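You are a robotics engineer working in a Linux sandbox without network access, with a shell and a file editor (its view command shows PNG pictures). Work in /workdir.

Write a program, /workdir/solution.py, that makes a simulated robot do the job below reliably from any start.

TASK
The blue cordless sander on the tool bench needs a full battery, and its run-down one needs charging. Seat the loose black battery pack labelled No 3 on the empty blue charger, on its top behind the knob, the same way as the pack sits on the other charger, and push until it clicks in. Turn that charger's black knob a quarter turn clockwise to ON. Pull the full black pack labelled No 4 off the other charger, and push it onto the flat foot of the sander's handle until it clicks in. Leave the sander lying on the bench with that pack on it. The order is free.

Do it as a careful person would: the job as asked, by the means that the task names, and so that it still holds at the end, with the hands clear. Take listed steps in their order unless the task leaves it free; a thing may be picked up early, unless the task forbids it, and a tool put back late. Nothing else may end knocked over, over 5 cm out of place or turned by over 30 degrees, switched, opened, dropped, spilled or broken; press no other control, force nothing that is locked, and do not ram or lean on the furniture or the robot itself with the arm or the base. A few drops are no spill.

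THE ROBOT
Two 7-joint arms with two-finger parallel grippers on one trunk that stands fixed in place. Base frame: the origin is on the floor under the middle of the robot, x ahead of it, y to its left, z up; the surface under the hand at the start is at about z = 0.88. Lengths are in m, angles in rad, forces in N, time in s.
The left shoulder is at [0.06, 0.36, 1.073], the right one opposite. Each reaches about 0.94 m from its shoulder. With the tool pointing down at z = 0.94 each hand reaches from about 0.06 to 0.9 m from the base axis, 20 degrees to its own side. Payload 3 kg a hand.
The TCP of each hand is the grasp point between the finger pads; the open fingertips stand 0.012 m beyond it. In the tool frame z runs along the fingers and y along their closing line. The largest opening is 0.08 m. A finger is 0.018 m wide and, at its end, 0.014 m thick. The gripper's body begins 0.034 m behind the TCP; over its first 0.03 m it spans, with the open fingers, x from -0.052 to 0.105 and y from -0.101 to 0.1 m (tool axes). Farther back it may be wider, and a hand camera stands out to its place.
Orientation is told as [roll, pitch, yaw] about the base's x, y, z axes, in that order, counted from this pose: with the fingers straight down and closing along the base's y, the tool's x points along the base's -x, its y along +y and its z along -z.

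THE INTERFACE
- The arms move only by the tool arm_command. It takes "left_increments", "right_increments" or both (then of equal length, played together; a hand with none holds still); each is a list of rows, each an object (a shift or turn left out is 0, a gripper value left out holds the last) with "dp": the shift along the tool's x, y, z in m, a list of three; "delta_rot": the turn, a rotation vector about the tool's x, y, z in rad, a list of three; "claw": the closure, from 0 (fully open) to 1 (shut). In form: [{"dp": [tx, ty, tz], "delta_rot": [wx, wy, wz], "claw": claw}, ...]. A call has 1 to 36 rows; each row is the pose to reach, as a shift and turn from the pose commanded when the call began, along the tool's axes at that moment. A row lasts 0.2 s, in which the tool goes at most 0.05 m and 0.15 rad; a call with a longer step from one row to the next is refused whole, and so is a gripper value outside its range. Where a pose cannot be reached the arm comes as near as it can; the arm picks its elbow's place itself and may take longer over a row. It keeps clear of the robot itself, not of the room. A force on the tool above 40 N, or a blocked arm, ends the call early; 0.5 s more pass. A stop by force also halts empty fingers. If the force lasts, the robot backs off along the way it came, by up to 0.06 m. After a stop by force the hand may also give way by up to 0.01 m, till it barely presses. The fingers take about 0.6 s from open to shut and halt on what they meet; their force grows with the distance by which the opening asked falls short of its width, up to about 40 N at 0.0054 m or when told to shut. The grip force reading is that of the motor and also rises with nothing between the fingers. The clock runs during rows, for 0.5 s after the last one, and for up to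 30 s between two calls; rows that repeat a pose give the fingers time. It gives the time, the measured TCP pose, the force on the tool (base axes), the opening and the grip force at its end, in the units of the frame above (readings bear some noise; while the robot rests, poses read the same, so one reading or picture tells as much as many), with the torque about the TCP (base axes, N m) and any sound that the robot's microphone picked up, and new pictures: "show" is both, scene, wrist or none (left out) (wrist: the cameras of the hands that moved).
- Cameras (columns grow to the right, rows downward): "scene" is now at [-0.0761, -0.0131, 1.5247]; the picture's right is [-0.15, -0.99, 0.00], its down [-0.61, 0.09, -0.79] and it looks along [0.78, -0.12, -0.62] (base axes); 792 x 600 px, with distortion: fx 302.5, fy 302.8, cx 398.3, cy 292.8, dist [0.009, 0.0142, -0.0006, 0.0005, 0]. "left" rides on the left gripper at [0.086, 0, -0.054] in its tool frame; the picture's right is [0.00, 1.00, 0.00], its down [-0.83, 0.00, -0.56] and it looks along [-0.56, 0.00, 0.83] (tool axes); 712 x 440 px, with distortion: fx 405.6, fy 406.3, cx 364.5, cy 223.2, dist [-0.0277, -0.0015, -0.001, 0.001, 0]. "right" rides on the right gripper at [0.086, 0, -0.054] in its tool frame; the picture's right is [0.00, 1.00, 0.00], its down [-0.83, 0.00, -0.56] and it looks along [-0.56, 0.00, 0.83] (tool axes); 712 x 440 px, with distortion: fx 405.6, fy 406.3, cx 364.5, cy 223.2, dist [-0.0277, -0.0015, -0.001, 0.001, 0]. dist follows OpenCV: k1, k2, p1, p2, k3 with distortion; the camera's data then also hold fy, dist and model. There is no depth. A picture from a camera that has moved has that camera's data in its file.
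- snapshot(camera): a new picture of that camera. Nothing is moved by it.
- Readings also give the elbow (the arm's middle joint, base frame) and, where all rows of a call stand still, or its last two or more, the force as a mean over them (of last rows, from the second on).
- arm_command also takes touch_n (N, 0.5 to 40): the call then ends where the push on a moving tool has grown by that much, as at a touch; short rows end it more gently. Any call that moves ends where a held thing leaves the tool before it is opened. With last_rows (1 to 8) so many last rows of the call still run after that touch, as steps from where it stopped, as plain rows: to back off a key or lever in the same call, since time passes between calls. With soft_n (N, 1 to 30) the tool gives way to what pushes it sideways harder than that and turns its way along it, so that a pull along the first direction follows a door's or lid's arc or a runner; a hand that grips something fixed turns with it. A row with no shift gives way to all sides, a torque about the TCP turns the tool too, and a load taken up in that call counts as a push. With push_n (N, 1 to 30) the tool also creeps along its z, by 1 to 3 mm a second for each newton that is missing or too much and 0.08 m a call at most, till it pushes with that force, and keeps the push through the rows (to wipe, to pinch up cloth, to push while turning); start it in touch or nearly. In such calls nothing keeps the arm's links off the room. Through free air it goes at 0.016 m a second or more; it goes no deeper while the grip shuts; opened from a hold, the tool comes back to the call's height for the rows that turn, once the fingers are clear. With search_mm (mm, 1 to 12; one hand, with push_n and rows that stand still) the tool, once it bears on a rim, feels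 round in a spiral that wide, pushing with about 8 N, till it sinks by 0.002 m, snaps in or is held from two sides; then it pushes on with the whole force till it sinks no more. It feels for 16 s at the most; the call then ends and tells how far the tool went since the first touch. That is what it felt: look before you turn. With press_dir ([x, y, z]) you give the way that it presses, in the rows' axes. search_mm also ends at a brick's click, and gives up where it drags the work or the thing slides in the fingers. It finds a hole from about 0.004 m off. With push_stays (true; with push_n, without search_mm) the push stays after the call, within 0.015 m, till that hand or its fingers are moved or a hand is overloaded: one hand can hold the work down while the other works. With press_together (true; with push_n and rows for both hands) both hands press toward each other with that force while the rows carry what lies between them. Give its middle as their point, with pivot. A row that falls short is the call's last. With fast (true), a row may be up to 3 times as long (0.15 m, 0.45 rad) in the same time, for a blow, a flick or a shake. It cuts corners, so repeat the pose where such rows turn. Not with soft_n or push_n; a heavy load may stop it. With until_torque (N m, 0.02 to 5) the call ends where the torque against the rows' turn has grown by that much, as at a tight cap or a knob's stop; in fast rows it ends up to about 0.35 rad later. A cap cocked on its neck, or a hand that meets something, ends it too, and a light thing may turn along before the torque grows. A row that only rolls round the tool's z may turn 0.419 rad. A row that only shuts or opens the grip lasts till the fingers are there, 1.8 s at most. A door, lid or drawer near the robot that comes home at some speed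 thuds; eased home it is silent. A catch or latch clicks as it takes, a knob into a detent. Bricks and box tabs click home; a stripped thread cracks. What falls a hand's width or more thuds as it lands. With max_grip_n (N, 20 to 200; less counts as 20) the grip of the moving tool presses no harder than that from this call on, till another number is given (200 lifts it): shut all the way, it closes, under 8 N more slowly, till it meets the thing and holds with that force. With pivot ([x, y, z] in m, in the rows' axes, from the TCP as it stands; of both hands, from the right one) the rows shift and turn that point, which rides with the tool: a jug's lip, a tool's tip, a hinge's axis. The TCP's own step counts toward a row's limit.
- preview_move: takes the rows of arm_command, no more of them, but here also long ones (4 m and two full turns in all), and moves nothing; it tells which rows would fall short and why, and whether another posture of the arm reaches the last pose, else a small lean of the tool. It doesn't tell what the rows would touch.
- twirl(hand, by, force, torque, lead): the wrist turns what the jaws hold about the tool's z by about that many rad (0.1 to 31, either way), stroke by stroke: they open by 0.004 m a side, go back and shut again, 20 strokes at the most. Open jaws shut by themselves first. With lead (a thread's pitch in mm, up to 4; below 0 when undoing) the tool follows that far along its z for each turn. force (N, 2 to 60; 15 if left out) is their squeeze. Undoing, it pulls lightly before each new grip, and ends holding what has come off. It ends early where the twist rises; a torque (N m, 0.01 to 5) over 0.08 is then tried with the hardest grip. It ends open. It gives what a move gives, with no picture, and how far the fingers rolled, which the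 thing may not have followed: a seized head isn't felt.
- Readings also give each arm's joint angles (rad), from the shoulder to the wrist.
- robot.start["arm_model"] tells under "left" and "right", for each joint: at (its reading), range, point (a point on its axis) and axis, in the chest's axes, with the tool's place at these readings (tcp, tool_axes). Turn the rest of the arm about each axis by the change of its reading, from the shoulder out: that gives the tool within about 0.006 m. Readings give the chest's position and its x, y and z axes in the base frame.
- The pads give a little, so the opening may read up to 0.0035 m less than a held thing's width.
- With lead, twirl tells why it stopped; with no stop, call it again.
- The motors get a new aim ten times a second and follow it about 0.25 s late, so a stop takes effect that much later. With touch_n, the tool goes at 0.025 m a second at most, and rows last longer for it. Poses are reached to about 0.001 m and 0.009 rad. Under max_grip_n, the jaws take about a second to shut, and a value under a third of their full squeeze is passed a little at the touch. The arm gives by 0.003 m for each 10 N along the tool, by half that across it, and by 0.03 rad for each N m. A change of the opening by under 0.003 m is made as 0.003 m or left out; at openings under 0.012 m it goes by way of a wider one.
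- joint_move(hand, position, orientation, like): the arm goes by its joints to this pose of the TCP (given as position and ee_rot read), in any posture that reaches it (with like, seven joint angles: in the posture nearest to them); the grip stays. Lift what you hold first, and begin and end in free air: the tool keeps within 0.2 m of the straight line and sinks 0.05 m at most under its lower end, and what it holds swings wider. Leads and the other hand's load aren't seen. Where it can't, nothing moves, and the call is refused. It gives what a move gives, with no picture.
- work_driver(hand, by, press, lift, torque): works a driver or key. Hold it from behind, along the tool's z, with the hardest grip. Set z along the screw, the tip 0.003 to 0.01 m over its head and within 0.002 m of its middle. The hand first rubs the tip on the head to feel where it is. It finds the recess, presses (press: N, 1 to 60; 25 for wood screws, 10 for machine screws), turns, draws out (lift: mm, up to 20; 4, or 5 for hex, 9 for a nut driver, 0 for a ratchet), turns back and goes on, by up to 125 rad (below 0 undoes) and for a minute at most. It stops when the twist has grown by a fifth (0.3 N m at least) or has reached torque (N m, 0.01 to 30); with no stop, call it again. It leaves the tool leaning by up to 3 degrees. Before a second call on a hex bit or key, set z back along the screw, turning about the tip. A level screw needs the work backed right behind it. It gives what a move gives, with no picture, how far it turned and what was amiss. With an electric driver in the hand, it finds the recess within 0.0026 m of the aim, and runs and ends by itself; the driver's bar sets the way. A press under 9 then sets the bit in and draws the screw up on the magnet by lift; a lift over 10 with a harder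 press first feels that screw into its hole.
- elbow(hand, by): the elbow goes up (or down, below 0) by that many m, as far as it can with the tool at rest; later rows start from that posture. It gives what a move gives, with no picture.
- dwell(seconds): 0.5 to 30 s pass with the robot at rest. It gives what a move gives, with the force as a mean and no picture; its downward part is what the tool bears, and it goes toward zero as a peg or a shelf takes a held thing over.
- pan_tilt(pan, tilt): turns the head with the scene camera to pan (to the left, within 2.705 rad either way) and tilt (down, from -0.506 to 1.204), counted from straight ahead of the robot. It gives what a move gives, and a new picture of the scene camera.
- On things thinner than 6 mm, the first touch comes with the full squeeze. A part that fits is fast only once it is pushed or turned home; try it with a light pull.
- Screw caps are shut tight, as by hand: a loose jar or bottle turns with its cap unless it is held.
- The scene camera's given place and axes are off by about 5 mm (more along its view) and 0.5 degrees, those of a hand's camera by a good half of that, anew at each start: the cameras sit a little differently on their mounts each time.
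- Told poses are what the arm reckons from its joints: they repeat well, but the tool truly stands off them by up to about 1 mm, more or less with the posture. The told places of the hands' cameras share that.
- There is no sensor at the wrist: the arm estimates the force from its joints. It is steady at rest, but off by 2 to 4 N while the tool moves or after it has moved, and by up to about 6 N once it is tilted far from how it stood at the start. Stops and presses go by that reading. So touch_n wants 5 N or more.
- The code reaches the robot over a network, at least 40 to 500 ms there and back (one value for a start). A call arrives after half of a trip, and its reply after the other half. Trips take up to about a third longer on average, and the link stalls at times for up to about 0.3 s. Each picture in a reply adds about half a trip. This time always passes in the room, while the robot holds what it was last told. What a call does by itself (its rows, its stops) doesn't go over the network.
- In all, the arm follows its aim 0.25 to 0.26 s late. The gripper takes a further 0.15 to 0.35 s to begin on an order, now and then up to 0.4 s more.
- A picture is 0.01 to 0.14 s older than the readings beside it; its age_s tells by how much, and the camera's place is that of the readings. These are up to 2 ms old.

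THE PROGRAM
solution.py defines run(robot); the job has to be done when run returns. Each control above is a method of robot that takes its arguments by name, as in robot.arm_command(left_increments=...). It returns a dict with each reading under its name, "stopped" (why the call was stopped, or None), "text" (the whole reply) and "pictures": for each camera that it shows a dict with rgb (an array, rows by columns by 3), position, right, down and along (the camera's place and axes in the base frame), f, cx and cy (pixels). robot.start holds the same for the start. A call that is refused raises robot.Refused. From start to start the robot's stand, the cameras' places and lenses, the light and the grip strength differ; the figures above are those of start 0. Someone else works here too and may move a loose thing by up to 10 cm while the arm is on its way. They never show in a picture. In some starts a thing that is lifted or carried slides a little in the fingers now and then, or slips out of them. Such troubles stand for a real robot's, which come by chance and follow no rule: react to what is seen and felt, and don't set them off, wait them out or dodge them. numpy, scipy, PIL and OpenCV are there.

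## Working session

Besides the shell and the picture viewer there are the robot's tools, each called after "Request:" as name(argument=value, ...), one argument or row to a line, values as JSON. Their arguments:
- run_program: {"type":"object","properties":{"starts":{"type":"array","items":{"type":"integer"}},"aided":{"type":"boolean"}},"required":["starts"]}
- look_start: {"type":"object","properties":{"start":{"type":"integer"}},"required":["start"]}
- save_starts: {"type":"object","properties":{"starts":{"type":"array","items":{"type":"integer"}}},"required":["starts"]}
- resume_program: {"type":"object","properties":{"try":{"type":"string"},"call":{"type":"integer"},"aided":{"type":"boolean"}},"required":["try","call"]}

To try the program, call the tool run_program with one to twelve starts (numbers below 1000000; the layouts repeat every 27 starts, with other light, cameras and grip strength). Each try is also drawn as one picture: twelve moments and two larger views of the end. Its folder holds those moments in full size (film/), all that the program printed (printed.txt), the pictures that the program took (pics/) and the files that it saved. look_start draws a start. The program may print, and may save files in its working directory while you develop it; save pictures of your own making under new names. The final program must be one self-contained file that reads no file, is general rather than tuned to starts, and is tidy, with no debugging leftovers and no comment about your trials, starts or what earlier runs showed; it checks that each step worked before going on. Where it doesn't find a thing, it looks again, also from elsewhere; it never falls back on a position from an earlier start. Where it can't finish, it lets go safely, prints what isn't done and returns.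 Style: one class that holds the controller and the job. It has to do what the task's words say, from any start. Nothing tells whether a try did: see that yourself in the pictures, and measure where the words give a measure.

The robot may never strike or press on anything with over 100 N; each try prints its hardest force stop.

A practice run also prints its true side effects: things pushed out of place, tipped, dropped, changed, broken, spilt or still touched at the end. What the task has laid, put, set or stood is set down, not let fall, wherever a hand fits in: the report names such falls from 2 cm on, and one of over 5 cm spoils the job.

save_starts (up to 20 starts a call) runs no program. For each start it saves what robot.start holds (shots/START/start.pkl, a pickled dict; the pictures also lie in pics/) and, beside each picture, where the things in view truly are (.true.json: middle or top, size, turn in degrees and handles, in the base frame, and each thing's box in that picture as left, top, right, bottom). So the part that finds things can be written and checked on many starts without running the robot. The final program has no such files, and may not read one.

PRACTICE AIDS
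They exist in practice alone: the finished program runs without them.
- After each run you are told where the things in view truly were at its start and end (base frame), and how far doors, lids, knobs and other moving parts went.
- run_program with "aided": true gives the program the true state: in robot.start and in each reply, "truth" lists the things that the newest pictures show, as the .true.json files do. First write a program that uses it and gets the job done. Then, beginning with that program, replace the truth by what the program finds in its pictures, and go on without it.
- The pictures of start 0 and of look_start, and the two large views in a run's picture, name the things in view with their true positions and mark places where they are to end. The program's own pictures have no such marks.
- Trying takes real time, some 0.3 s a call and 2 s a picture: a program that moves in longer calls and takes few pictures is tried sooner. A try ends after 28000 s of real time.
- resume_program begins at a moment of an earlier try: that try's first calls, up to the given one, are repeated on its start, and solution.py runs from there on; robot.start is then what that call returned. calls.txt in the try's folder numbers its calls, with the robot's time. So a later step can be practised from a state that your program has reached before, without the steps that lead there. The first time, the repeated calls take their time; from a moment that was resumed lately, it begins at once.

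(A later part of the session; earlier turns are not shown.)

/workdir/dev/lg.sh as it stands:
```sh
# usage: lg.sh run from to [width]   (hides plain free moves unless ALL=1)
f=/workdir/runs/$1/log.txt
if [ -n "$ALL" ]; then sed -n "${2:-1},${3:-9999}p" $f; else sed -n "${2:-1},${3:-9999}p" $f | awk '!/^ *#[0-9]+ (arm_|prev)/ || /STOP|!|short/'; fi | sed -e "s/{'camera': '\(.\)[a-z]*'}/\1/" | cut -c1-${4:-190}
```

Request:
run_program(
  starts=[4,9,15,1,13,16,17,18,19,20,21,22],
  aided=true,
)

```text
start 4: the program ran to its end; ended at 351 s after 187 calls; force stops 0; side effects: none; picture: runs/018_start4/film.png
truly, at the start (base frame, m): right battery charger middle [0.75, 0.07, 1.055], turned -90.0 degrees; right battery charger switch middle [0.54, 0.035, 0.945], turned to 0.0 degrees (shut 0.0, open 90.0); left battery charger middle [0.75, 0.33, 1.055], turned -90.0 degrees; cordless sander middle [0.528, -0.29, 0.916], turned -90.0 degrees
truly, at the end (base frame, m): right battery charger middle [0.75, 0.07, 1.055], turned -90.0 degrees; right battery charger switch middle [0.54, 0.035, 0.945], turned to 90.0 degrees (shut 0.0, open 90.0); left battery charger middle [0.75, 0.33, 1.055], turned -90.0 degrees; cordless sander middle [0.53, -0.293, 0.916], turned -92.0 degrees; battery pack middle [0.386, -0.339, 0.916], turned -92.0 degrees; left battery charger switch middle [0.54, 0.295, 0.945], turned to 90.0 degrees (shut 0.0, open 90.0); cordless sander trigger middle [0.523, -0.314, 0.916], slid to -0.0 (shut 0.0, open 0.006); reveal board middle [0.46, -0.73, 0.891], turned -88.0 degrees
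truly, parts that move: right battery charger switch turns from 0 (shut) to 90 (open) degrees: 0 at the start, 0 to 90 on the way, 90 at the end; left battery charger switch turns from 0 (shut) to 90 (open) degrees: 90 at the start, 90 to 90 on the way, 90 at the end; cordless sander trigger slides from 0 (shut) to 6 (open) mm: -0 at the start, -0 to -0 on the way, -0 at the end; drivers drawer slides from 0 (shut) to 337 (open) mm: 0 at the start, 0 to 0 on the way, 0 at the end; spanners drawer slides from 0 (shut) to 337 (open) mm: 0 at the start, 0 to 0 on the way, 0 at the end; first screw cabinet drawer slides from 0 (shut) to 120 (open) mm: -0 at the start, -0 to -0 on the way, -0 at the end
The job is done.

start 9: the program ran to its end; ended at 476 s after 199 calls; force stops 0; side effects: none; picture: runs/018_start9/film.png
truly, at the start (base frame, m): right battery charger middle [0.75, -0.03, 1.055], turned -90.0 degrees; right battery charger switch middle [0.54, -0.065, 0.945], turned to 0.0 degrees (shut 0.0, open 90.0); left battery charger middle [0.75, 0.23, 1.055], turned -90.0 degrees; cordless sander middle [0.528, -0.39, 0.916], turned -90.0 degrees; left battery charger switch middle [0.54, 0.195, 0.945], turned to 90.0 degrees (shut 0.0, open 90.0); battery pack middle [0.63, 0.23, 0.96], turned -90.0 degrees
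truly, at the end (base frame, m): right battery charger middle [0.75, -0.03, 1.055], turned -90.0 degrees; right battery charger switch middle [0.54, -0.065, 0.945], turned to 90.0 degrees (shut 0.0, open 90.0); left battery charger middle [0.75, 0.23, 1.055], turned -90.0 degrees; cordless sander middle [0.531, -0.395, 0.916], turned -93.0 degrees; battery pack middle [0.386, -0.439, 0.916], turned -93.0 degrees; cordless sander trigger middle [0.524, -0.416, 0.916], slid to -0.0 (shut 0.0, open 0.006)
truly, parts that move: right battery charger switch turns from 0 (shut) to 90 (open) degrees: 0 at the start, 0 to 90 on the way, 90 at the end; left battery charger switch turns from 0 (shut) to 90 (open) degrees: 90 at the start, 90 to 90 on the way, 90 at the end; cordless sander trigger slides from 0 (shut) to 6 (open) mm: -0 at the start, -0 to -0 on the way, -0 at the end; drivers drawer slides from 0 (shut) to 337 (open) mm: 0 at the start, 0 to 0 on the way, 0 at the end; spanners drawer slides from 0 (shut) to 337 (open) mm: 0 at the start, 0 to 0 on the way, 0 at the end
The job is done.

start 15: the program ran to its end; ended at 407 s after 205 calls; force stops 1, the hardest at 40 N; side effects: none; picture: runs/018_start15/film.png
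truly, at the start (base frame, m): right battery charger middle [0.75, -0.03, 1.055], turned -90.0 degrees; right battery charger switch middle [0.54, -0.065, 0.945], turned to 0.0 degrees (shut 0.0, open 90.0); left battery charger middle [0.75, 0.23, 1.055], turned -90.0 degrees; cordless sander middle [0.528, -0.39, 0.916], turned -90.0 degrees; left battery charger switch middle [0.54, 0.195, 0.945], turned to 90.0 degrees (shut 0.0, open 90.0)
truly, at the end (base frame, m): right battery charger middle [0.75, -0.03, 1.055], turned -90.0 degrees; right battery charger switch middle [0.54, -0.065, 0.945], turned to 90.0 degrees (shut 0.0, open 90.0); left battery charger middle [0.75, 0.23, 1.055], turned -90.0 degrees; cordless sander middle [0.53, -0.393, 0.916], turned -92.0 degrees; battery pack middle [0.386, -0.437, 0.916], turned -92.0 degrees; cordless sander trigger middle [0.523, -0.414, 0.916], slid to -0.0 (shut 0.0, open 0.006)
truly, parts that move: right battery charger switch turns from 0 (shut) to 90 (open) degrees: 0 at the start, 0 to 90 on the way, 90 at the end; left battery charger switch turns from 0 (shut) to 90 (open) degrees: 90 at the start, 90 to 90 on the way, 90 at the end; cordless sander trigger slides from 0 (shut) to 6 (open) mm: -0 at the start, -0 to -0 on the way, -0 at the end; drivers drawer slides from 0 (shut) to 337 (open) mm: 0 at the start, 0 to 0 on the way, 0 at the end; spanners drawer slides from 0 (shut) to 337 (open) mm: 0 at the start, 0 to 0 on the way, 0 at the end
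The job is done.

start 1: the program ran to its end; ended at 348 s after 185 calls; force stops 0; side effects: none; picture: runs/018_start1/film.png
truly, at the start (base frame, m): right battery charger middle [0.75, 0.07, 1.055], turned -90.0 degrees; right battery charger switch middle [0.54, 0.035, 0.945], turned to 0.0 degrees (shut 0.0, open 90.0); left battery charger middle [0.75, 0.33, 1.055], turned -90.0 degrees; cordless sander middle [0.528, -0.29, 0.916], turned -90.0 degrees
truly, at the end (base frame, m): right battery charger middle [0.75, 0.07, 1.055], turned -90.0 degrees; right battery charger switch middle [0.54, 0.035, 0.945], turned to 90.0 degrees (shut 0.0, open 90.0); left battery charger middle [0.75, 0.33, 1.055], turned -90.0 degrees; cordless sander middle [0.533, -0.293, 0.916], turned -92.0 degrees; battery pack middle [0.388, -0.339, 0.916], turned -92.0 degrees; left battery charger switch middle [0.54, 0.295, 0.945], turned to 90.0 degrees (shut 0.0, open 90.0); cordless sander trigger middle [0.526, -0.314, 0.916], slid to -0.0 (shut 0.0, open 0.006); reveal board middle [0.46, -0.73, 0.891], turned -88.0 degrees
truly, parts that move: right battery charger switch turns from 0 (shut) to 90 (open) degrees: 0 at the start, 0 to 90 on the way, 90 at the end; left battery charger switch turns from 0 (shut) to 90 (open) degrees: 90 at the start, 90 to 90 on the way, 90 at the end; cordless sander trigger slides from 0 (shut) to 6 (open) mm: -0 at the start, -0 to -0 on the way, -0 at the end; drivers drawer slides from 0 (shut) to 337 (open) mm: 0 at the start, 0 to 0 on the way, 0 at the end; spanners drawer slides from 0 (shut) to 337 (open) mm: 0 at the start, 0 to 0 on the way, 0 at the end
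The job is done.

start 13: the program ran to its end; ended at 362 s after 193 calls; force stops 0; side effects: none; picture: runs/018_start13/film.png
truly, at the start (base frame, m): right battery charger middle [0.75, 0.07, 1.055], turned -90.0 degrees; right battery charger switch middle [0.54, 0.035, 0.945], turned to 0.0 degrees (shut 0.0, open 90.0); left battery charger middle [0.75, 0.33, 1.055], turned -90.0 degrees; cordless sander middle [0.528, -0.29, 0.916], turned -90.0 degrees
truly, at the end (base frame, m): right battery charger middle [0.75, 0.07, 1.055], turned -90.0 degrees; right battery charger switch middle [0.54, 0.035, 0.945], turned to 90.0 degrees (shut 0.0, open 90.0); left battery charger middle [0.75, 0.33, 1.055], turned -90.0 degrees; cordless sander middle [0.45, -0.327, 0.916], turned -90.0 degrees; battery pack middle [0.307, -0.377, 0.916], turned -90.0 degrees; cordless sander trigger middle [0.444, -0.348, 0.916], slid to -0.0 (shut 0.0, open 0.006); left battery charger switch middle [0.54, 0.295, 0.945], turned to 90.0 degrees (shut 0.0, open 90.0); reveal board middle [0.46, -0.73, 0.891], turned -88.0 degrees
truly, parts that move: right battery charger switch turns from 0 (shut) to 90 (open) degrees: 0 at the start, 0 to 90 on the way, 90 at the end; left battery charger switch turns from 0 (shut) to 90 (open) degrees: 90 at the start, 90 to 90 on the way, 90 at the end; cordless sander trigger slides from 0 (shut) to 6 (open) mm: -0 at the start, -0 to -0 on the way, -0 at the end; drivers drawer slides from 0 (shut) to 337 (open) mm: 0 at the start, 0 to 0 on the way, 0 at the end; spanners drawer slides from 0 (shut) to 337 (open) mm: 0 at the start, 0 to 0 on the way, 0 at the end; first screw cabinet drawer slides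 from 0 (shut) to 120 (open) mm: -0 at the start, -0 to -0 on the way, -0 at the end
The job is done.

start 16: the program ran to its end; ended at 381 s after 187 calls; force stops 0; side effects: none; picture: runs/018_start16/film.png
truly, at the start (base frame, m): right battery charger middle [0.75, 0.07, 1.055], turned -90.0 degrees; right battery charger switch middle [0.54, 0.035, 0.945], turned to 0.0 degrees (shut 0.0, open 90.0); left battery charger middle [0.75, 0.33, 1.055], turned -90.0 degrees; cordless sander middle [0.528, -0.29, 0.916], turned -90.0 degrees
truly, at the end (base frame, m): right battery charger middle [0.75, 0.07, 1.055], turned -90.0 degrees; right battery charger switch middle [0.54, 0.035, 0.945], turned to 90.0 degrees (shut 0.0, open 90.0); left battery charger middle [0.75, 0.33, 1.055], turned -90.0 degrees; cordless sander middle [0.529, -0.294, 0.916], turned -91.0 degrees; battery pack middle [0.385, -0.342, 0.916], turned -91.0 degrees; left battery charger switch middle [0.54, 0.295, 0.945], turned to 90.0 degrees (shut 0.0, open 90.0); cordless sander trigger middle [0.522, -0.315, 0.916], slid to -0.0 (shut 0.0, open 0.006); reveal board middle [0.46, -0.73, 0.891], turned -88.0 degrees
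truly, parts that move: right battery charger switch turns from 0 (shut) to 90 (open) degrees: 0 at the start, 0 to 90 on the way, 90 at the end; left battery charger switch turns from 0 (shut) to 90 (open) degrees: 90 at the start, 90 to 90 on the way, 90 at the end; cordless sander trigger slides from 0 (shut) to 6 (open) mm: -0 at the start, -0 to -0 on the way, -0 at the end; drivers drawer slides from 0 (shut) to 337 (open) mm: 0 at the start, 0 to 0 on the way, 0 at the end; spanners drawer slides from 0 (shut) to 337 (open) mm: 0 at the start, 0 to 0 on the way, 0 at the end
The job is done.

start 17: the program ran to its end; ended at 471 s after 218 calls; force stops 1, the hardest at 40 N; side effects: orbital was pushed out of place; picture: runs/018_start17/film.png
truly, at the start (base frame, m): right battery charger middle [0.75, 0.02, 1.055], turned -90.0 degrees; right battery charger switch middle [0.54, -0.015, 0.945], turned to 0.0 degrees (shut 0.0, open 90.0); left battery charger middle [0.75, 0.28, 1.055], turned -90.0 degrees; cordless sander middle [0.528, -0.34, 0.916], turned -90.0 degrees
truly, at the end (base frame, m): right battery charger middle [0.75, 0.02, 1.055], turned -90.0 degrees; right battery charger switch middle [0.54, -0.015, 0.945], turned to 90.0 degrees (shut 0.0, open 90.0); left battery charger middle [0.75, 0.28, 1.055], turned -90.0 degrees; cordless sander middle [0.57, -0.425, 0.916], turned -101.0 degrees; battery pack middle [0.421, -0.448, 0.916], turned -101.0 degrees; cordless sander trigger middle [0.56, -0.445, 0.916], slid to -0.0 (shut 0.0, open 0.006)
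truly, parts that move: right battery charger switch turns from 0 (shut) to 90 (open) degrees: 0 at the start, 0 to 90 on the way, 90 at the end; cordless sander trigger slides from 0 (shut) to 6 (open) mm: -0 at the start, -0 to -0 on the way, -0 at the end; left battery charger switch turns from 0 (shut) to 90 (open) degrees: 90 at the start, 90 to 90 on the way, 90 at the end; drivers drawer slides from 0 (shut) to 337 (open) mm: 0 at the start, 0 to 0 on the way, 0 at the end; spanners drawer slides from 0 (shut) to 337 (open) mm: 0 at the start, 0 to 0 on the way, 0 at the end; second screw cabinet drawer slides from 0 (shut) to 120 (open) mm: 0 at the start, 0 to 0 on the way, 0 at the end; first screw cabinet drawer slides from 0 (shut) to 120 (open) mm: -0 at the start, -0 to -0 on the way, -0 at the end
The job is done.

start 18: the program ran to its end; ended at 361 s after 185 calls; force stops 0; side effects: none; picture: runs/018_start18/film.png
truly, at the start (base frame, m): right battery charger middle [0.75, 0.07, 1.055], turned -90.0 degrees; right battery charger switch middle [0.54, 0.035, 0.945], turned to 0.0 degrees (shut 0.0, open 90.0); left battery charger middle [0.75, 0.33, 1.055], turned -90.0 degrees; cordless sander middle [0.528, -0.29, 0.916], turned -90.0 degrees
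truly, at the end (base frame, m): right battery charger middle [0.75, 0.07, 1.055], turned -90.0 degrees; right battery charger switch middle [0.54, 0.035, 0.945], turned to 90.0 degrees (shut 0.0, open 90.0); left battery charger middle [0.75, 0.33, 1.055], turned -90.0 degrees; cordless sander middle [0.528, -0.291, 0.916], turned -91.0 degrees; battery pack middle [0.383, -0.338, 0.916], turned -91.0 degrees; left battery charger switch middle [0.54, 0.295, 0.945], turned to 90.0 degrees (shut 0.0, open 90.0); cordless sander trigger middle [0.521, -0.312, 0.916], slid to -0.0 (shut 0.0, open 0.006); reveal board middle [0.46, -0.73, 0.891], turned -88.0 degrees
truly, parts that move: right battery charger switch turns from 0 (shut) to 90 (open) degrees: 0 at the start, 0 to 90 on the way, 90 at the end; left battery charger switch turns from 0 (shut) to 90 (open) degrees: 90 at the start, 90 to 90 on the way, 90 at the end; cordless sander trigger slides from 0 (shut) to 6 (open) mm: -0 at the start, -0 to -0 on the way, -0 at the end; drivers drawer slides from 0 (shut) to 337 (open) mm: 0 at the start, 0 to 0 on the way, 0 at the end; spanners drawer slides from 0 (shut) to 337 (open) mm: 0 at the start, 0 to 0 on the way, 0 at the end
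The job is done.

start 19: the program ran to its end; ended at 397 s after 201 calls; force stops 0; side effects: none; picture: runs/018_start19/film.png
truly, at the start (base frame, m): right battery charger middle [0.75, 0.02, 1.055], turned -90.0 degrees; right battery charger switch middle [0.54, -0.015, 0.945], turned to 0.0 degrees (shut 0.0, open 90.0); left battery charger middle [0.75, 0.28, 1.055], turned -90.0 degrees; cordless sander middle [0.528, -0.34, 0.916], turned -90.0 degrees
truly, at the end (base frame, m): right battery charger middle [0.75, 0.02, 1.055], turned -90.0 degrees; right battery charger switch middle [0.54, -0.015, 0.945], turned to 90.0 degrees (shut 0.0, open 90.0); left battery charger middle [0.75, 0.28, 1.055], turned -90.0 degrees; cordless sander middle [0.552, -0.266, 0.916], turned -87.0 degrees; battery pack middle [0.412, -0.322, 0.916], turned -87.0 degrees
truly, parts that move: right battery charger switch turns from 0 (shut) to 90 (open) degrees: 0 at the start, 0 to 90 on the way, 90 at the end; cordless sander trigger slides from 0 (shut) to 6 (open) mm: -0 at the start, -0 to -0 on the way, -0 at the end; left battery charger switch turns from 0 (shut) to 90 (open) degrees: 90 at the start, 90 to 90 on the way, 90 at the end; drivers drawer slides from 0 (shut) to 337 (open) mm: 0 at the start, 0 to 0 on the way, 0 at the end; spanners drawer slides from 0 (shut) to 337 (open) mm: 0 at the start, 0 to 0 on the way, 0 at the end; first screw cabinet drawer slides from 0 (shut) to 120 (open) mm: -0 at the start, -0 to -0 on the way, -0 at the end
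The job is done.

start 20: the program ran to its end; ended at 450 s after 206 calls; force stops 0; side effects: none; picture: runs/018_start20/film.png
truly, at the start (base frame, m): right battery charger middle [0.75, 0.02, 1.055], turned -90.0 degrees; right battery charger switch middle [0.54, -0.015, 0.945], turned to 0.0 degrees (shut 0.0, open 90.0); left battery charger middle [0.75, 0.28, 1.055], turned -90.0 degrees; cordless sander middle [0.528, -0.34, 0.916], turned -90.0 degrees
truly, at the end (base frame, m): right battery charger middle [0.75, 0.02, 1.055], turned -90.0 degrees; right battery charger switch middle [0.54, -0.015, 0.945], turned to 90.0 degrees (shut 0.0, open 90.0); left battery charger middle [0.75, 0.28, 1.055], turned -90.0 degrees; cordless sander middle [0.529, -0.342, 0.916], turned -91.0 degrees; battery pack middle [0.385, -0.389, 0.916], turned -91.0 degrees; cordless sander trigger middle [0.522, -0.362, 0.916], slid to -0.0 (shut 0.0, open 0.006)
truly, parts that move: right battery charger switch turns from 0 (shut) to 90 (open) degrees: 0 at the start, 0 to 90 on the way, 90 at the end; cordless sander trigger slides from 0 (shut) to 6 (open) mm: -0 at the start, -0 to -0 on the way, -0 at the end; left battery charger switch turns from 0 (shut) to 90 (open) degrees: 90 at the start, 90 to 90 on the way, 90 at the end; drivers drawer slides from 0 (shut) to 337 (open) mm: 0 at the start, 0 to 0 on the way, 0 at the end; spanners drawer slides from 0 (shut) to 337 (open) mm: 0 at the start, 0 to 0 on the way, 0 at the end
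The job is done.

start 21: the program ran to its end; ended at 374 s after 202 calls; force stops 0; side effects: none; picture: runs/018_start21/film.png
truly, at the start (base frame, m): right battery charger middle [0.75, 0.02, 1.055], turned -90.0 degrees; right battery charger switch middle [0.54, -0.015, 0.945], turned to 0.0 degrees (shut 0.0, open 90.0); left battery charger middle [0.75, 0.28, 1.055], turned -90.0 degrees; cordless sander middle [0.528, -0.34, 0.916], turned -90.0 degrees
truly, at the end (base frame, m): right battery charger middle [0.75, 0.02, 1.055], turned -90.0 degrees; right battery charger switch middle [0.54, -0.015, 0.945], turned to 90.0 degrees (shut 0.0, open 90.0); left battery charger middle [0.75, 0.28, 1.055], turned -90.0 degrees; cordless sander middle [0.529, -0.341, 0.916], turned -90.0 degrees; battery pack middle [0.386, -0.391, 0.916], turned -90.0 degrees; cordless sander trigger middle [0.523, -0.362, 0.916], slid to -0.0 (shut 0.0, open 0.006)
truly, parts that move: right battery charger switch turns from 0 (shut) to 90 (open) degrees: 0 at the start, 0 to 90 on the way, 90 at the end; cordless sander trigger slides from 0 (shut) to 6 (open) mm: -0 at the start, -0 to -0 on the way, -0 at the end; left battery charger switch turns from 0 (shut) to 90 (open) degrees: 90 at the start, 90 to 90 on the way, 90 at the end; drivers drawer slides from 0 (shut) to 337 (open) mm: 0 at the start, 0 to 0 on the way, 0 at the end; spanners drawer slides from 0 (shut) to 337 (open) mm: 0 at the start, 0 to 0 on the way, 0 at the end
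The job is done.

start 22: the program ran to its end; ended at 550 s after 265 calls; force stops 0; side effects: none; picture: runs/018_start22/film.png
truly, at the start (base frame, m): right battery charger middle [0.75, 0.02, 1.055], turned -90.0 degrees; right battery charger switch middle [0.54, -0.015, 0.945], turned to 0.0 degrees (shut 0.0, open 90.0); left battery charger middle [0.75, 0.28, 1.055], turned -90.0 degrees; cordless sander middle [0.528, -0.34, 0.916], turned -90.0 degrees
truly, at the end (base frame, m): right battery charger middle [0.75, 0.02, 1.055], turned -90.0 degrees; right battery charger switch middle [0.54, -0.015, 0.945], turned to 90.0 degrees (shut 0.0, open 90.0); left battery charger middle [0.75, 0.28, 1.055], turned -90.0 degrees; cordless sander middle [0.53, -0.342, 0.916], turned -92.0 degrees; battery pack middle [0.385, -0.387, 0.916], turned -92.0 degrees; cordless sander trigger middle [0.523, -0.363, 0.916], slid to -0.0 (shut 0.0, open 0.006)
truly, parts that move: right battery charger switch turns from 0 (shut) to 90 (open) degrees: 0 at the start, 0 to 90 on the way, 90 at the end; cordless sander trigger slides from 0 (shut) to 6 (open) mm: -0 at the start, -0 to -0 on the way, -0 at the end; left battery charger switch turns from 0 (shut) to 90 (open) degrees: 90 at the start, 90 to 90 on the way, 90 at the end; drivers drawer slides from 0 (shut) to 337 (open) mm: 0 at the start, 0 to 0 on the way, 0 at the end; spanners drawer slides from 0 (shut) to 337 (open) mm: 0 at the start, 0 to 0 on the way, 0 at the end
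The job is done.
```

```bash
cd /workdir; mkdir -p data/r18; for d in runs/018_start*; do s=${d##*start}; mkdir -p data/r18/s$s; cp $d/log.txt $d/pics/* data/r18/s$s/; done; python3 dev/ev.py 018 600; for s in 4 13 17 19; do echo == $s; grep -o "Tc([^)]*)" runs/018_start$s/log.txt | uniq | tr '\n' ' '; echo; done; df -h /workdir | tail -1
```

```text
start1 r2 P | knob | k46 k-44 l20 r5 l29 SLID(0.96) find(375 -99 916 y-165 t90) | hold P joinT
start4 r2 P | knob | k44 k-42 l20 r5 l29 | hold P joinT
start9 r2 P | knob | k46 k-42 l20 r5 l29 GONE find(405 -182 916 y109 t90) l26 | hold P joinT
start13 r2 P | knob | k46 k-44 l20 r5 l29 | hold nofit P joinT
start15 r2 STOP#45[ the force on the tool passed its limit at 40] find(420 -169 910 y0 t0) x r2 P | knob | k44 k-44 l20 r5 l29 | hold P joinT
start16 r2 P | knob | k44 k-42 l20 r5 l29 | hold P joinT
start17 r2 P | knob | k46 k-44 l20 r5 l29 STOP#125[ the force on the tool passed its limit at 40] SLID(0.12) SLID(0.25) find l26 | hold P joinT
start18 r2 P | knob | k46 k-44 l20 SLID(0.45) find(378 -54 910 y-62 t0) r5 l29 | hold P joinT
start19 r2 P | knob | k44 k-44 l20 r5 l29 | hold P joinT
start20 r2 P | knob | k46 k-44 l20 GONE find(422 -32 910 y-59 t0) r5 l29 GONE find(393 -141 916 y-149 t90) l44 find | hold P joinT
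start21 r2 P | knob | k46 k-44 l20 r5 GONE find(374 -95 910 y-30 t0) r5 r29 | hold P joinT
start22 r2 GONE find(418 -123 910 y0 t0) r2 GONE find(425 -117 910 y-3 t0) r2 GONE find(424 -122 910 y-2 t0) r2 GONE find(425 -116 910 y-7 t0) r2 P | knob | k46 k-42 l20 r5 l29 GONE find(401 -125 916 y-134 t90) l44 | hold P joinT
== 4
Tc(416 -340 916 y0 t90) Tc(397.7 -156.8 916 y-75 t90) Tc(390.4 -136.4 916 y-76 t90) Tc(416.3 -339.1 916 y-2 t90) 
== 13
Tc(416 -340 916 y0 t90) Tc(336.9 -377.9 916 y1 t90) Tc(399.7 -153.8 916 y-75 t90) Tc(394.7 -134.8 916 y-75 t90) Tc(338 -377 916 y0 t90) 
== 17
Tc(416 -390 916 y0 t90) Tc(451 -451.8 916 y-10 t90) Tc(398.7 -209.8 916 y-75 t90) Tc(391.4 -185.4 916 y-76 t90) Tc(450.5 -452.7 916 y-11 t90) 
== 19
Tc(416 -390 916 y0 t90) Tc(441.8 -320.8 916 y3 t90) Tc(405.7 -202 916 y-60 t90) Tc(395.7 -185 916 y-60 t90) Tc(442.8 -321.8 916 y3 t90) 
/dev/vda        252G  4.8G   77G   6% /
```

```bash
cd /workdir && grep -n "Tc(" runs/018_start17/log.txt | cut -c1-200; n=$(grep -n "#117 " runs/018_start17/log.txt | cut -d: -f1); ALL=1 sh dev/lg.sh 018_start17 $((n-8)) $((n+95)) 215
```

```text
5:   #3 pan_ {'pan': 0,'tilt': 0.7} Tc(416 -390 916 y0 t90)
315:    #173 snap {'camera': 'right'} Tc(451 -451.8 916 y-10 t90)
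333:    #185 snap {'camera': 'left'} Tc(398.7 -209.8 916 y-75 t90)
339:    #188 snap {'camera': 'left'} Tc(391.4 -185.4 916 y-76 t90)
378:    #213 snap {'camera': 'right'} Tc(450.5 -452.7 916 y-11 t90) Tb(421 -448 916 y-101 t90)
     #111 arm_  r n4 t241 p[430.9,-134.5,1019.5] r[-0.1,-45.0,149.9] F[0.9,1.5,-0.9] o80.1 q[71,3,-54,125,33,88,-146]
   #112 arm_  r n20 t252 p[403.5,-336.6,1161.5] r[-0.1,0.1,71.1] F[1.6,0.2,-1.5] o80.1 q[35,-44,-23,141,-16,80,-51]
   #113 arm_  r n12 t255 p[379.5,-520.1,1280.5] r[-0.2,0.0,-0.1] F[-0.1,-0.3,-0.8] o80.1 q[10,-39,-24,120,-15,96,-10]
   #114 prev  every row is in reach
   #115 prev  every row is in reach
   =plan (left,G29,<374.2 -149.5 915.7|-90.0 0.0 30.0>)  6.6s
   >pick_up left,G29
    #116 arm_  l n20 t261 p[412.0,-49.7,1028.9] r[0.0,-6.5,-119.9] F[-0.7,-0.8,1.6] o80.1 q[43,0,5,125,8,53,-77]
    #117 arm_  l n8 t263 p[412.0,-49.1,1018.3] r[0.0,-45.1,-120.0] F[-0.9,-1.0,2.6] o80.1 q[37,2,1,129,56,57,-118]
    #118 snap l Tb(381 -105 935 y151 t90)
    =fit_pack (0.857,<380.0 -107.3 933.9|149.4 -90.0 0.0>)  
    =accept_pack True <379.2 -105.5 934.8|150.0 -90.0 0.0> 
    #119 arm_  l n1 t265 p[404.3,-61.4,1005.4] r[0.1,-45.1,-120.1] F[-2.5,-1.2,3.3] o80.1 q[38,3,2,130,58,55,-119]
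    #120 arm_ {'touch_n': 8} l n12 t268 p[386.0,-95.3,966.1] r[0.0,-45.0,-120.1] F[-1.8,1.8,6.1] o80.1 q[41,9,5,129,63,49,-121]
    #121 arm_  l n1 t269 p[385.7,-95.1,965.9] r[0.1,-44.9,-120.1] F[0.2,-0.1,4.7] o60.0 q[41,9,5,129,63,49,-121]
    #122 arm_  l n1 t271 p[385.8,-94.8,965.8] r[0.2,-44.9,-120.2] F[-2.2,3.8,7.3] o59.4 q[41,9,5,129,63,49,-121]
    #123 arm_  l n9 t273 p[385.5,-95.2,989.9] r[0.1,-44.8,-120.1] F[-0.8,-1.1,-4.4] o59.4 q[40,6,5,129,61,51,-118]
    #124 snap l Tb(379 -106 959 y59 t90)
    =fit_held_pack (0.956,<11.7 0.4 30.9|89.6 46.3 179.7>)  
    =well_held True <379.2 -107.1 959.7|96.6 -88.9 53.2> held <11.7 0.4 30.9|89.6 46.3 179.7> 
   =pick_up True  
   >set_down <374.2 -149.5 915.7|-90.0 0.0 30.0>
    >hover <374.2 -149.5 915.7|-90.0 0.0 30.0>
     #125 arm_  l n20 t278 p[388.8,-104.9,1010.4] r[0.2,-0.3,-88.4] F[-1.0,0.6,-0.1] o60.9 q[49,7,6,119,-1,54,-33] STOP row 15 (left hand): the force on the tool passed its limit at 40 N (the readings are from 
     #126 snap l Tb(392 -133 916 y86 t90)
     =fit_held_pack (0.121,<1.8 -4.9 24.3|89.0 60.4 179.1>)  
     =well_held False <389.0 -93.3 979.4|-90.1 -46.6 -88.3> held <11.7 0.4 30.9|89.6 46.3 179.7> 
    =hover False  
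    >recover left
     >put_down 
      >hover <379.2 -105.5 934.8|150.0 -90.0 0.0>
       #127 arm_  l n15 t282 p[385.2,-93.3,995.0] r[-0.1,-43.6,-119.9] F[-1.0,-0.3,2.0] o60.0 q[37,5,8,129,59,50,-116]
       #128 snap l
       =fit_held_pack (0.254,<15.9 2.7 26.9|89.4 29.3 179.4>)  
       =well_held False <379.1 -104.6 964.5|-160.1 -89.7 -50.1> held <11.7 0.4 30.9|89.6 46.3 179.7> 
      =hover False  
      #129 arm_ {'touch_n': 7} l n20 t287 p[385.1,-93.0,967.2] r[0.3,-43.6,-120.2] F[-2.4,0.5,2.2] o60.0 q[37,8,8,129,61,48,-120] STOP row 17 (left hand): TOUCH; the commanded pose now lies on the row's line,as far 
      >let_go left
       #130 arm_  l n1 t288 p[385.1,-93.0,967.2] r[0.3,-43.6,-120.2] F[-2.3,0.3,1.8] o80.1 q[37,8,8,129,61,48,-120]
       #131 arm_  l n4 t290 p[410.6,-48.4,1021.6] r[0.3,-43.6,-120.2] F[-0.7,-1.9,1.1] o80.1 q[33,1,5,130,55,56,-116]
     >find_pack 
      #132 arm_  l n20 t295 p[389.2,351.5,1207.5] r[-0.1,0.1,-35.3] F[0.4,1.0,-1.2] o80.1 q[9,-42,-5,136,-3,85,-30]
      #133 arm_  l n7 t297 p[380.0,518.4,1281.3] r[0.1,0.4,0.2] F[-0.3,0.3,0.7] o80.1 q[-6,-35,-14,120,-8,95,-17]
      #134 arm_  r n15 t301 p[359.3,-137.4,1097.7] r[0.1,10.1,59.9] F[0.9,-1.7,-0.8] o80.1 q[37,-26,1,140,-3,76,-21]
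      #135 snap r
      =fit_pack (-0.720,<374.5 -106.2 935.0|144.7 -90.0 0.0>)  
      =accept_pack False <379.1 -104.4 936.7|-92.2 -89.9 -118.0> 
      =fit_pack (0.712,<392.8 -133.2 912.1|-90.0 -0.0 85.9>)  
      =identify_pack (0.000,<392.8 -133.2 912.1|-90.0 -0.0 85.9>)  
      =fit_pack (0.008,<398.5 -129.8 911.6|0.0 0.0 -94.1>)  
      =identify_pack (0.000,<398.5 -129.8 911.6|0.0 0.0 -94.1>)  
      =fit_pack (-0.356,<392.5 -150.1 935.4|-29.5 90.0 0.0>)  
      =identify_pack (-0.000,<392.5 -150.1 935.4|-29.5 90.0 0.0>)  
      =fit_pack (-0.283,<416.3 -156.0 912.7|90.0 0.0 -4.7>)  
      =identify_pack (-0.283,<416.3 -156.0 912.7|90.0 0.0 -4.7>)  
      =accept_pack False <379.1 -104.4 936.7|-92.2 -89.9 -118.0> 
      #136 arm_  r n13 t306 p[429.7,-191.9,1073.2] r[-0.2,-10.0,120.2] F[-0.4,-0.4,0.4] o80.1 q[48,-27,-26,143,-1,62,-94]
      #137 snap r
      =fit_pack (-1.224,<385.9 -109.9 937.2|148.4 -90.0 0.0>)  
      =accept_pack False <379.1 -104.4 936.7|-92.2 -89.9 -118.0> 
      =fit_pack (0.913,<390.5 -132.6 913.9|-90.0 0.0 -94.1>)  
      =identify_pack (0.913,<390.5 -132.6 913.9|-90.0 0.0 -94.1>)  
      =fit_pack (-0.138,<384.4 -111.0 901.1|0.0 0.0 85.9>)  
      =identify_pack (-0.138,<384.4 -111.0 901.1|0.0 0.0 85.9>)  
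      =fit_pack (-0.019,<252.8 -65.8 910.0|180.0 0.0 90.0>)  
      =identify_pack (-0.019,<252.8 -65.8 910.0|180.0 0.0 90.0>)  
      =fit_pack (-0.259,<258.3 -81.6 915.5|-90.0 0.0 89.7>)  
      =identify_pack (-0.259,<258.3 -81.6 915.5|-90.0 0.0 89.7>)  
      =accept_pack True <390.5 -132.6 915.8|-90.0 0.0 -94.1> 
   #138 arm_  r n20 t320 p[379.8,-520.2,1280.2] r[0.1,0.1,0.0] F[0.9,1.6,-1.6] o80.1 q[1,-36,-18,120,-11,95,-15]
   #139 arm_  r n1 t320 p[379.8,-520.0,1280.3] r[0.0,0.1,0.0] F[1.0,1.4,-1.6] o80.1 q[1,-36,-18,120,-11,95,-15]
   #140 prev  every row is in reach
   #141 prev  every row is in reach
   =plan (left,G26,<381.4 -146.5 915.7|-90.0 0.0 15.0>)  7.0s
   >pick_up left,G26
    #142 arm_  l n20 t327 p[391.4,-131.5,998.2] r[0.2,0.2,-94.2] F[0.2,-0.7,0.1] o80.1 q[34,13,23,114,-7,54,-34]
    #143 arm_  l n2 t328 p[391.4,-131.5,998.0] r[0.2,0.3,-94.2] F[0.2,-0.8,0.1] o80.1 q[34,13,23,114,-7,54,-34]
    #144 snap l
    =fit_pack (1.000,<393.0 -134.3 914.9|-90.0 0.0 -94.1>)  
    =accept_pack True <393.0 -134.3 915.8|-90.0 0.0 -94.1> 
    #145 arm_  l n1 t329 p[392.7,-134.2,977.7] r[0.2,-0.2,-94.2] F[-0.3,-0.3,1.2] o80.1 q[34,15,23,115,-7,51,-33]
    #146 arm_ {'touch_n': 8} l n11 t332 p[392.8,-134.9,923.1] r[0.2,-0.2,-94.2] F[0.4,-0.5,-0.2] o80.1 q[35,20,22,117,-10,45,-31]
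    #147 arm_  l n1 t334 p[392.6,-135.0,922.9] r[-0.3,-0.3,-94.2] F[-1.0,-1.0,0.9] o60.0 q[35,20,22,116,-10,45,-32]
    #148 arm_  l n1 t336 p[393.4,-134.7,923.0] r[-0.2,-0.4,-94.1] F[-1.0,0.9,3.5] o59.4 q[35,20,22,116,-10,45,-32]
    #149 arm_  l n9 t339 p[392.0,-135.5,947.0] r[-0.3,-0.3,-94.1] F[1.2,-0.9,-5.7] o59.4 q[34,18,23,116,-9,48,-32]
    #150 snap l Tb(392 -134 940 y86 t90)
    =fit_held_pack (1.000,<0.8 1.0 8.0|90.3 -0.4 180.0>)  
    =well_held True <393.0 -134.8 939.0|-90.0 0.1 -94.0> held <0.8 1.0 8.0|90.3 -0.4 180.0> 
   =pick_up True  
   >set_down <381.4 -146.5 915.7|-90.0 0.0 15.0>
    >hover <381.4 -146.5 915.7|-90.0 0.0 15.0>
     #151 arm_  l n19 t344 p[383.1,-147.0,954.3] r[-0.2,-0.8,14.8] F[0.3,0.9,-4.4] o59.4 q[48,17,10,115,-5,48,76]
     #152 snap l Tb(382 -147 947 y-165 t90)
     =fit_held_pack (1.000,<0.0 0.2 8.3|90.1 -0.2 179.9>)  
     =well_held True <383.2 -146.8 946.0|-90.1 -0.6 14.9> held <0.0 0.2 8.3|90.1 -0.2 179.9> 
     #153 arm_  l n1 t346 p[380.9,-146.6,953.9] r[0.0,-0.3,15.3] F[0.5,-1.4,-4.8] o59.4 q[48,17,10,115,-4,49,76]
     #154 snap l Tb(379 -147 947 y-165 t90)
     =fit_held_pack (1.000,<0.1 -0.1 8.3|90.1 -0.3 179.9>)  
     =well_held True <380.9 -146.7 945.6|-89.9 -0.1 15.4> held <0.1 -0.1 8.3|90.1 -0.3 179.9> 
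    =hover True  
    #155 arm_ {'touch_n': 7} l n20 t350 p[381.5,-146.7,923.1] r[0.0,-0.3,15.3] F[0.3,0.3,-5.3] o59.4 q[48,20,10,116,-5,45,76] STOP row 18 (left hand): TOUCH; the commanded pose now lies on the row's line,as far alon
    >let_go left
     #156 arm_  l n1 t352 p[380.7,-147.4,923.5] r[0.0,-0.3,15.3] F[0.0,0.4,0.6] o80.1 q[48,20,10,116,-5,45,76]
     #157 arm_  l n4 t353 p[380.3,-146.6,998.0] r[0.0,-0.3,15.3] F[0.2,-0.1,-0.9] o80.1 q[47,13,11,113,-3,54,75]
```

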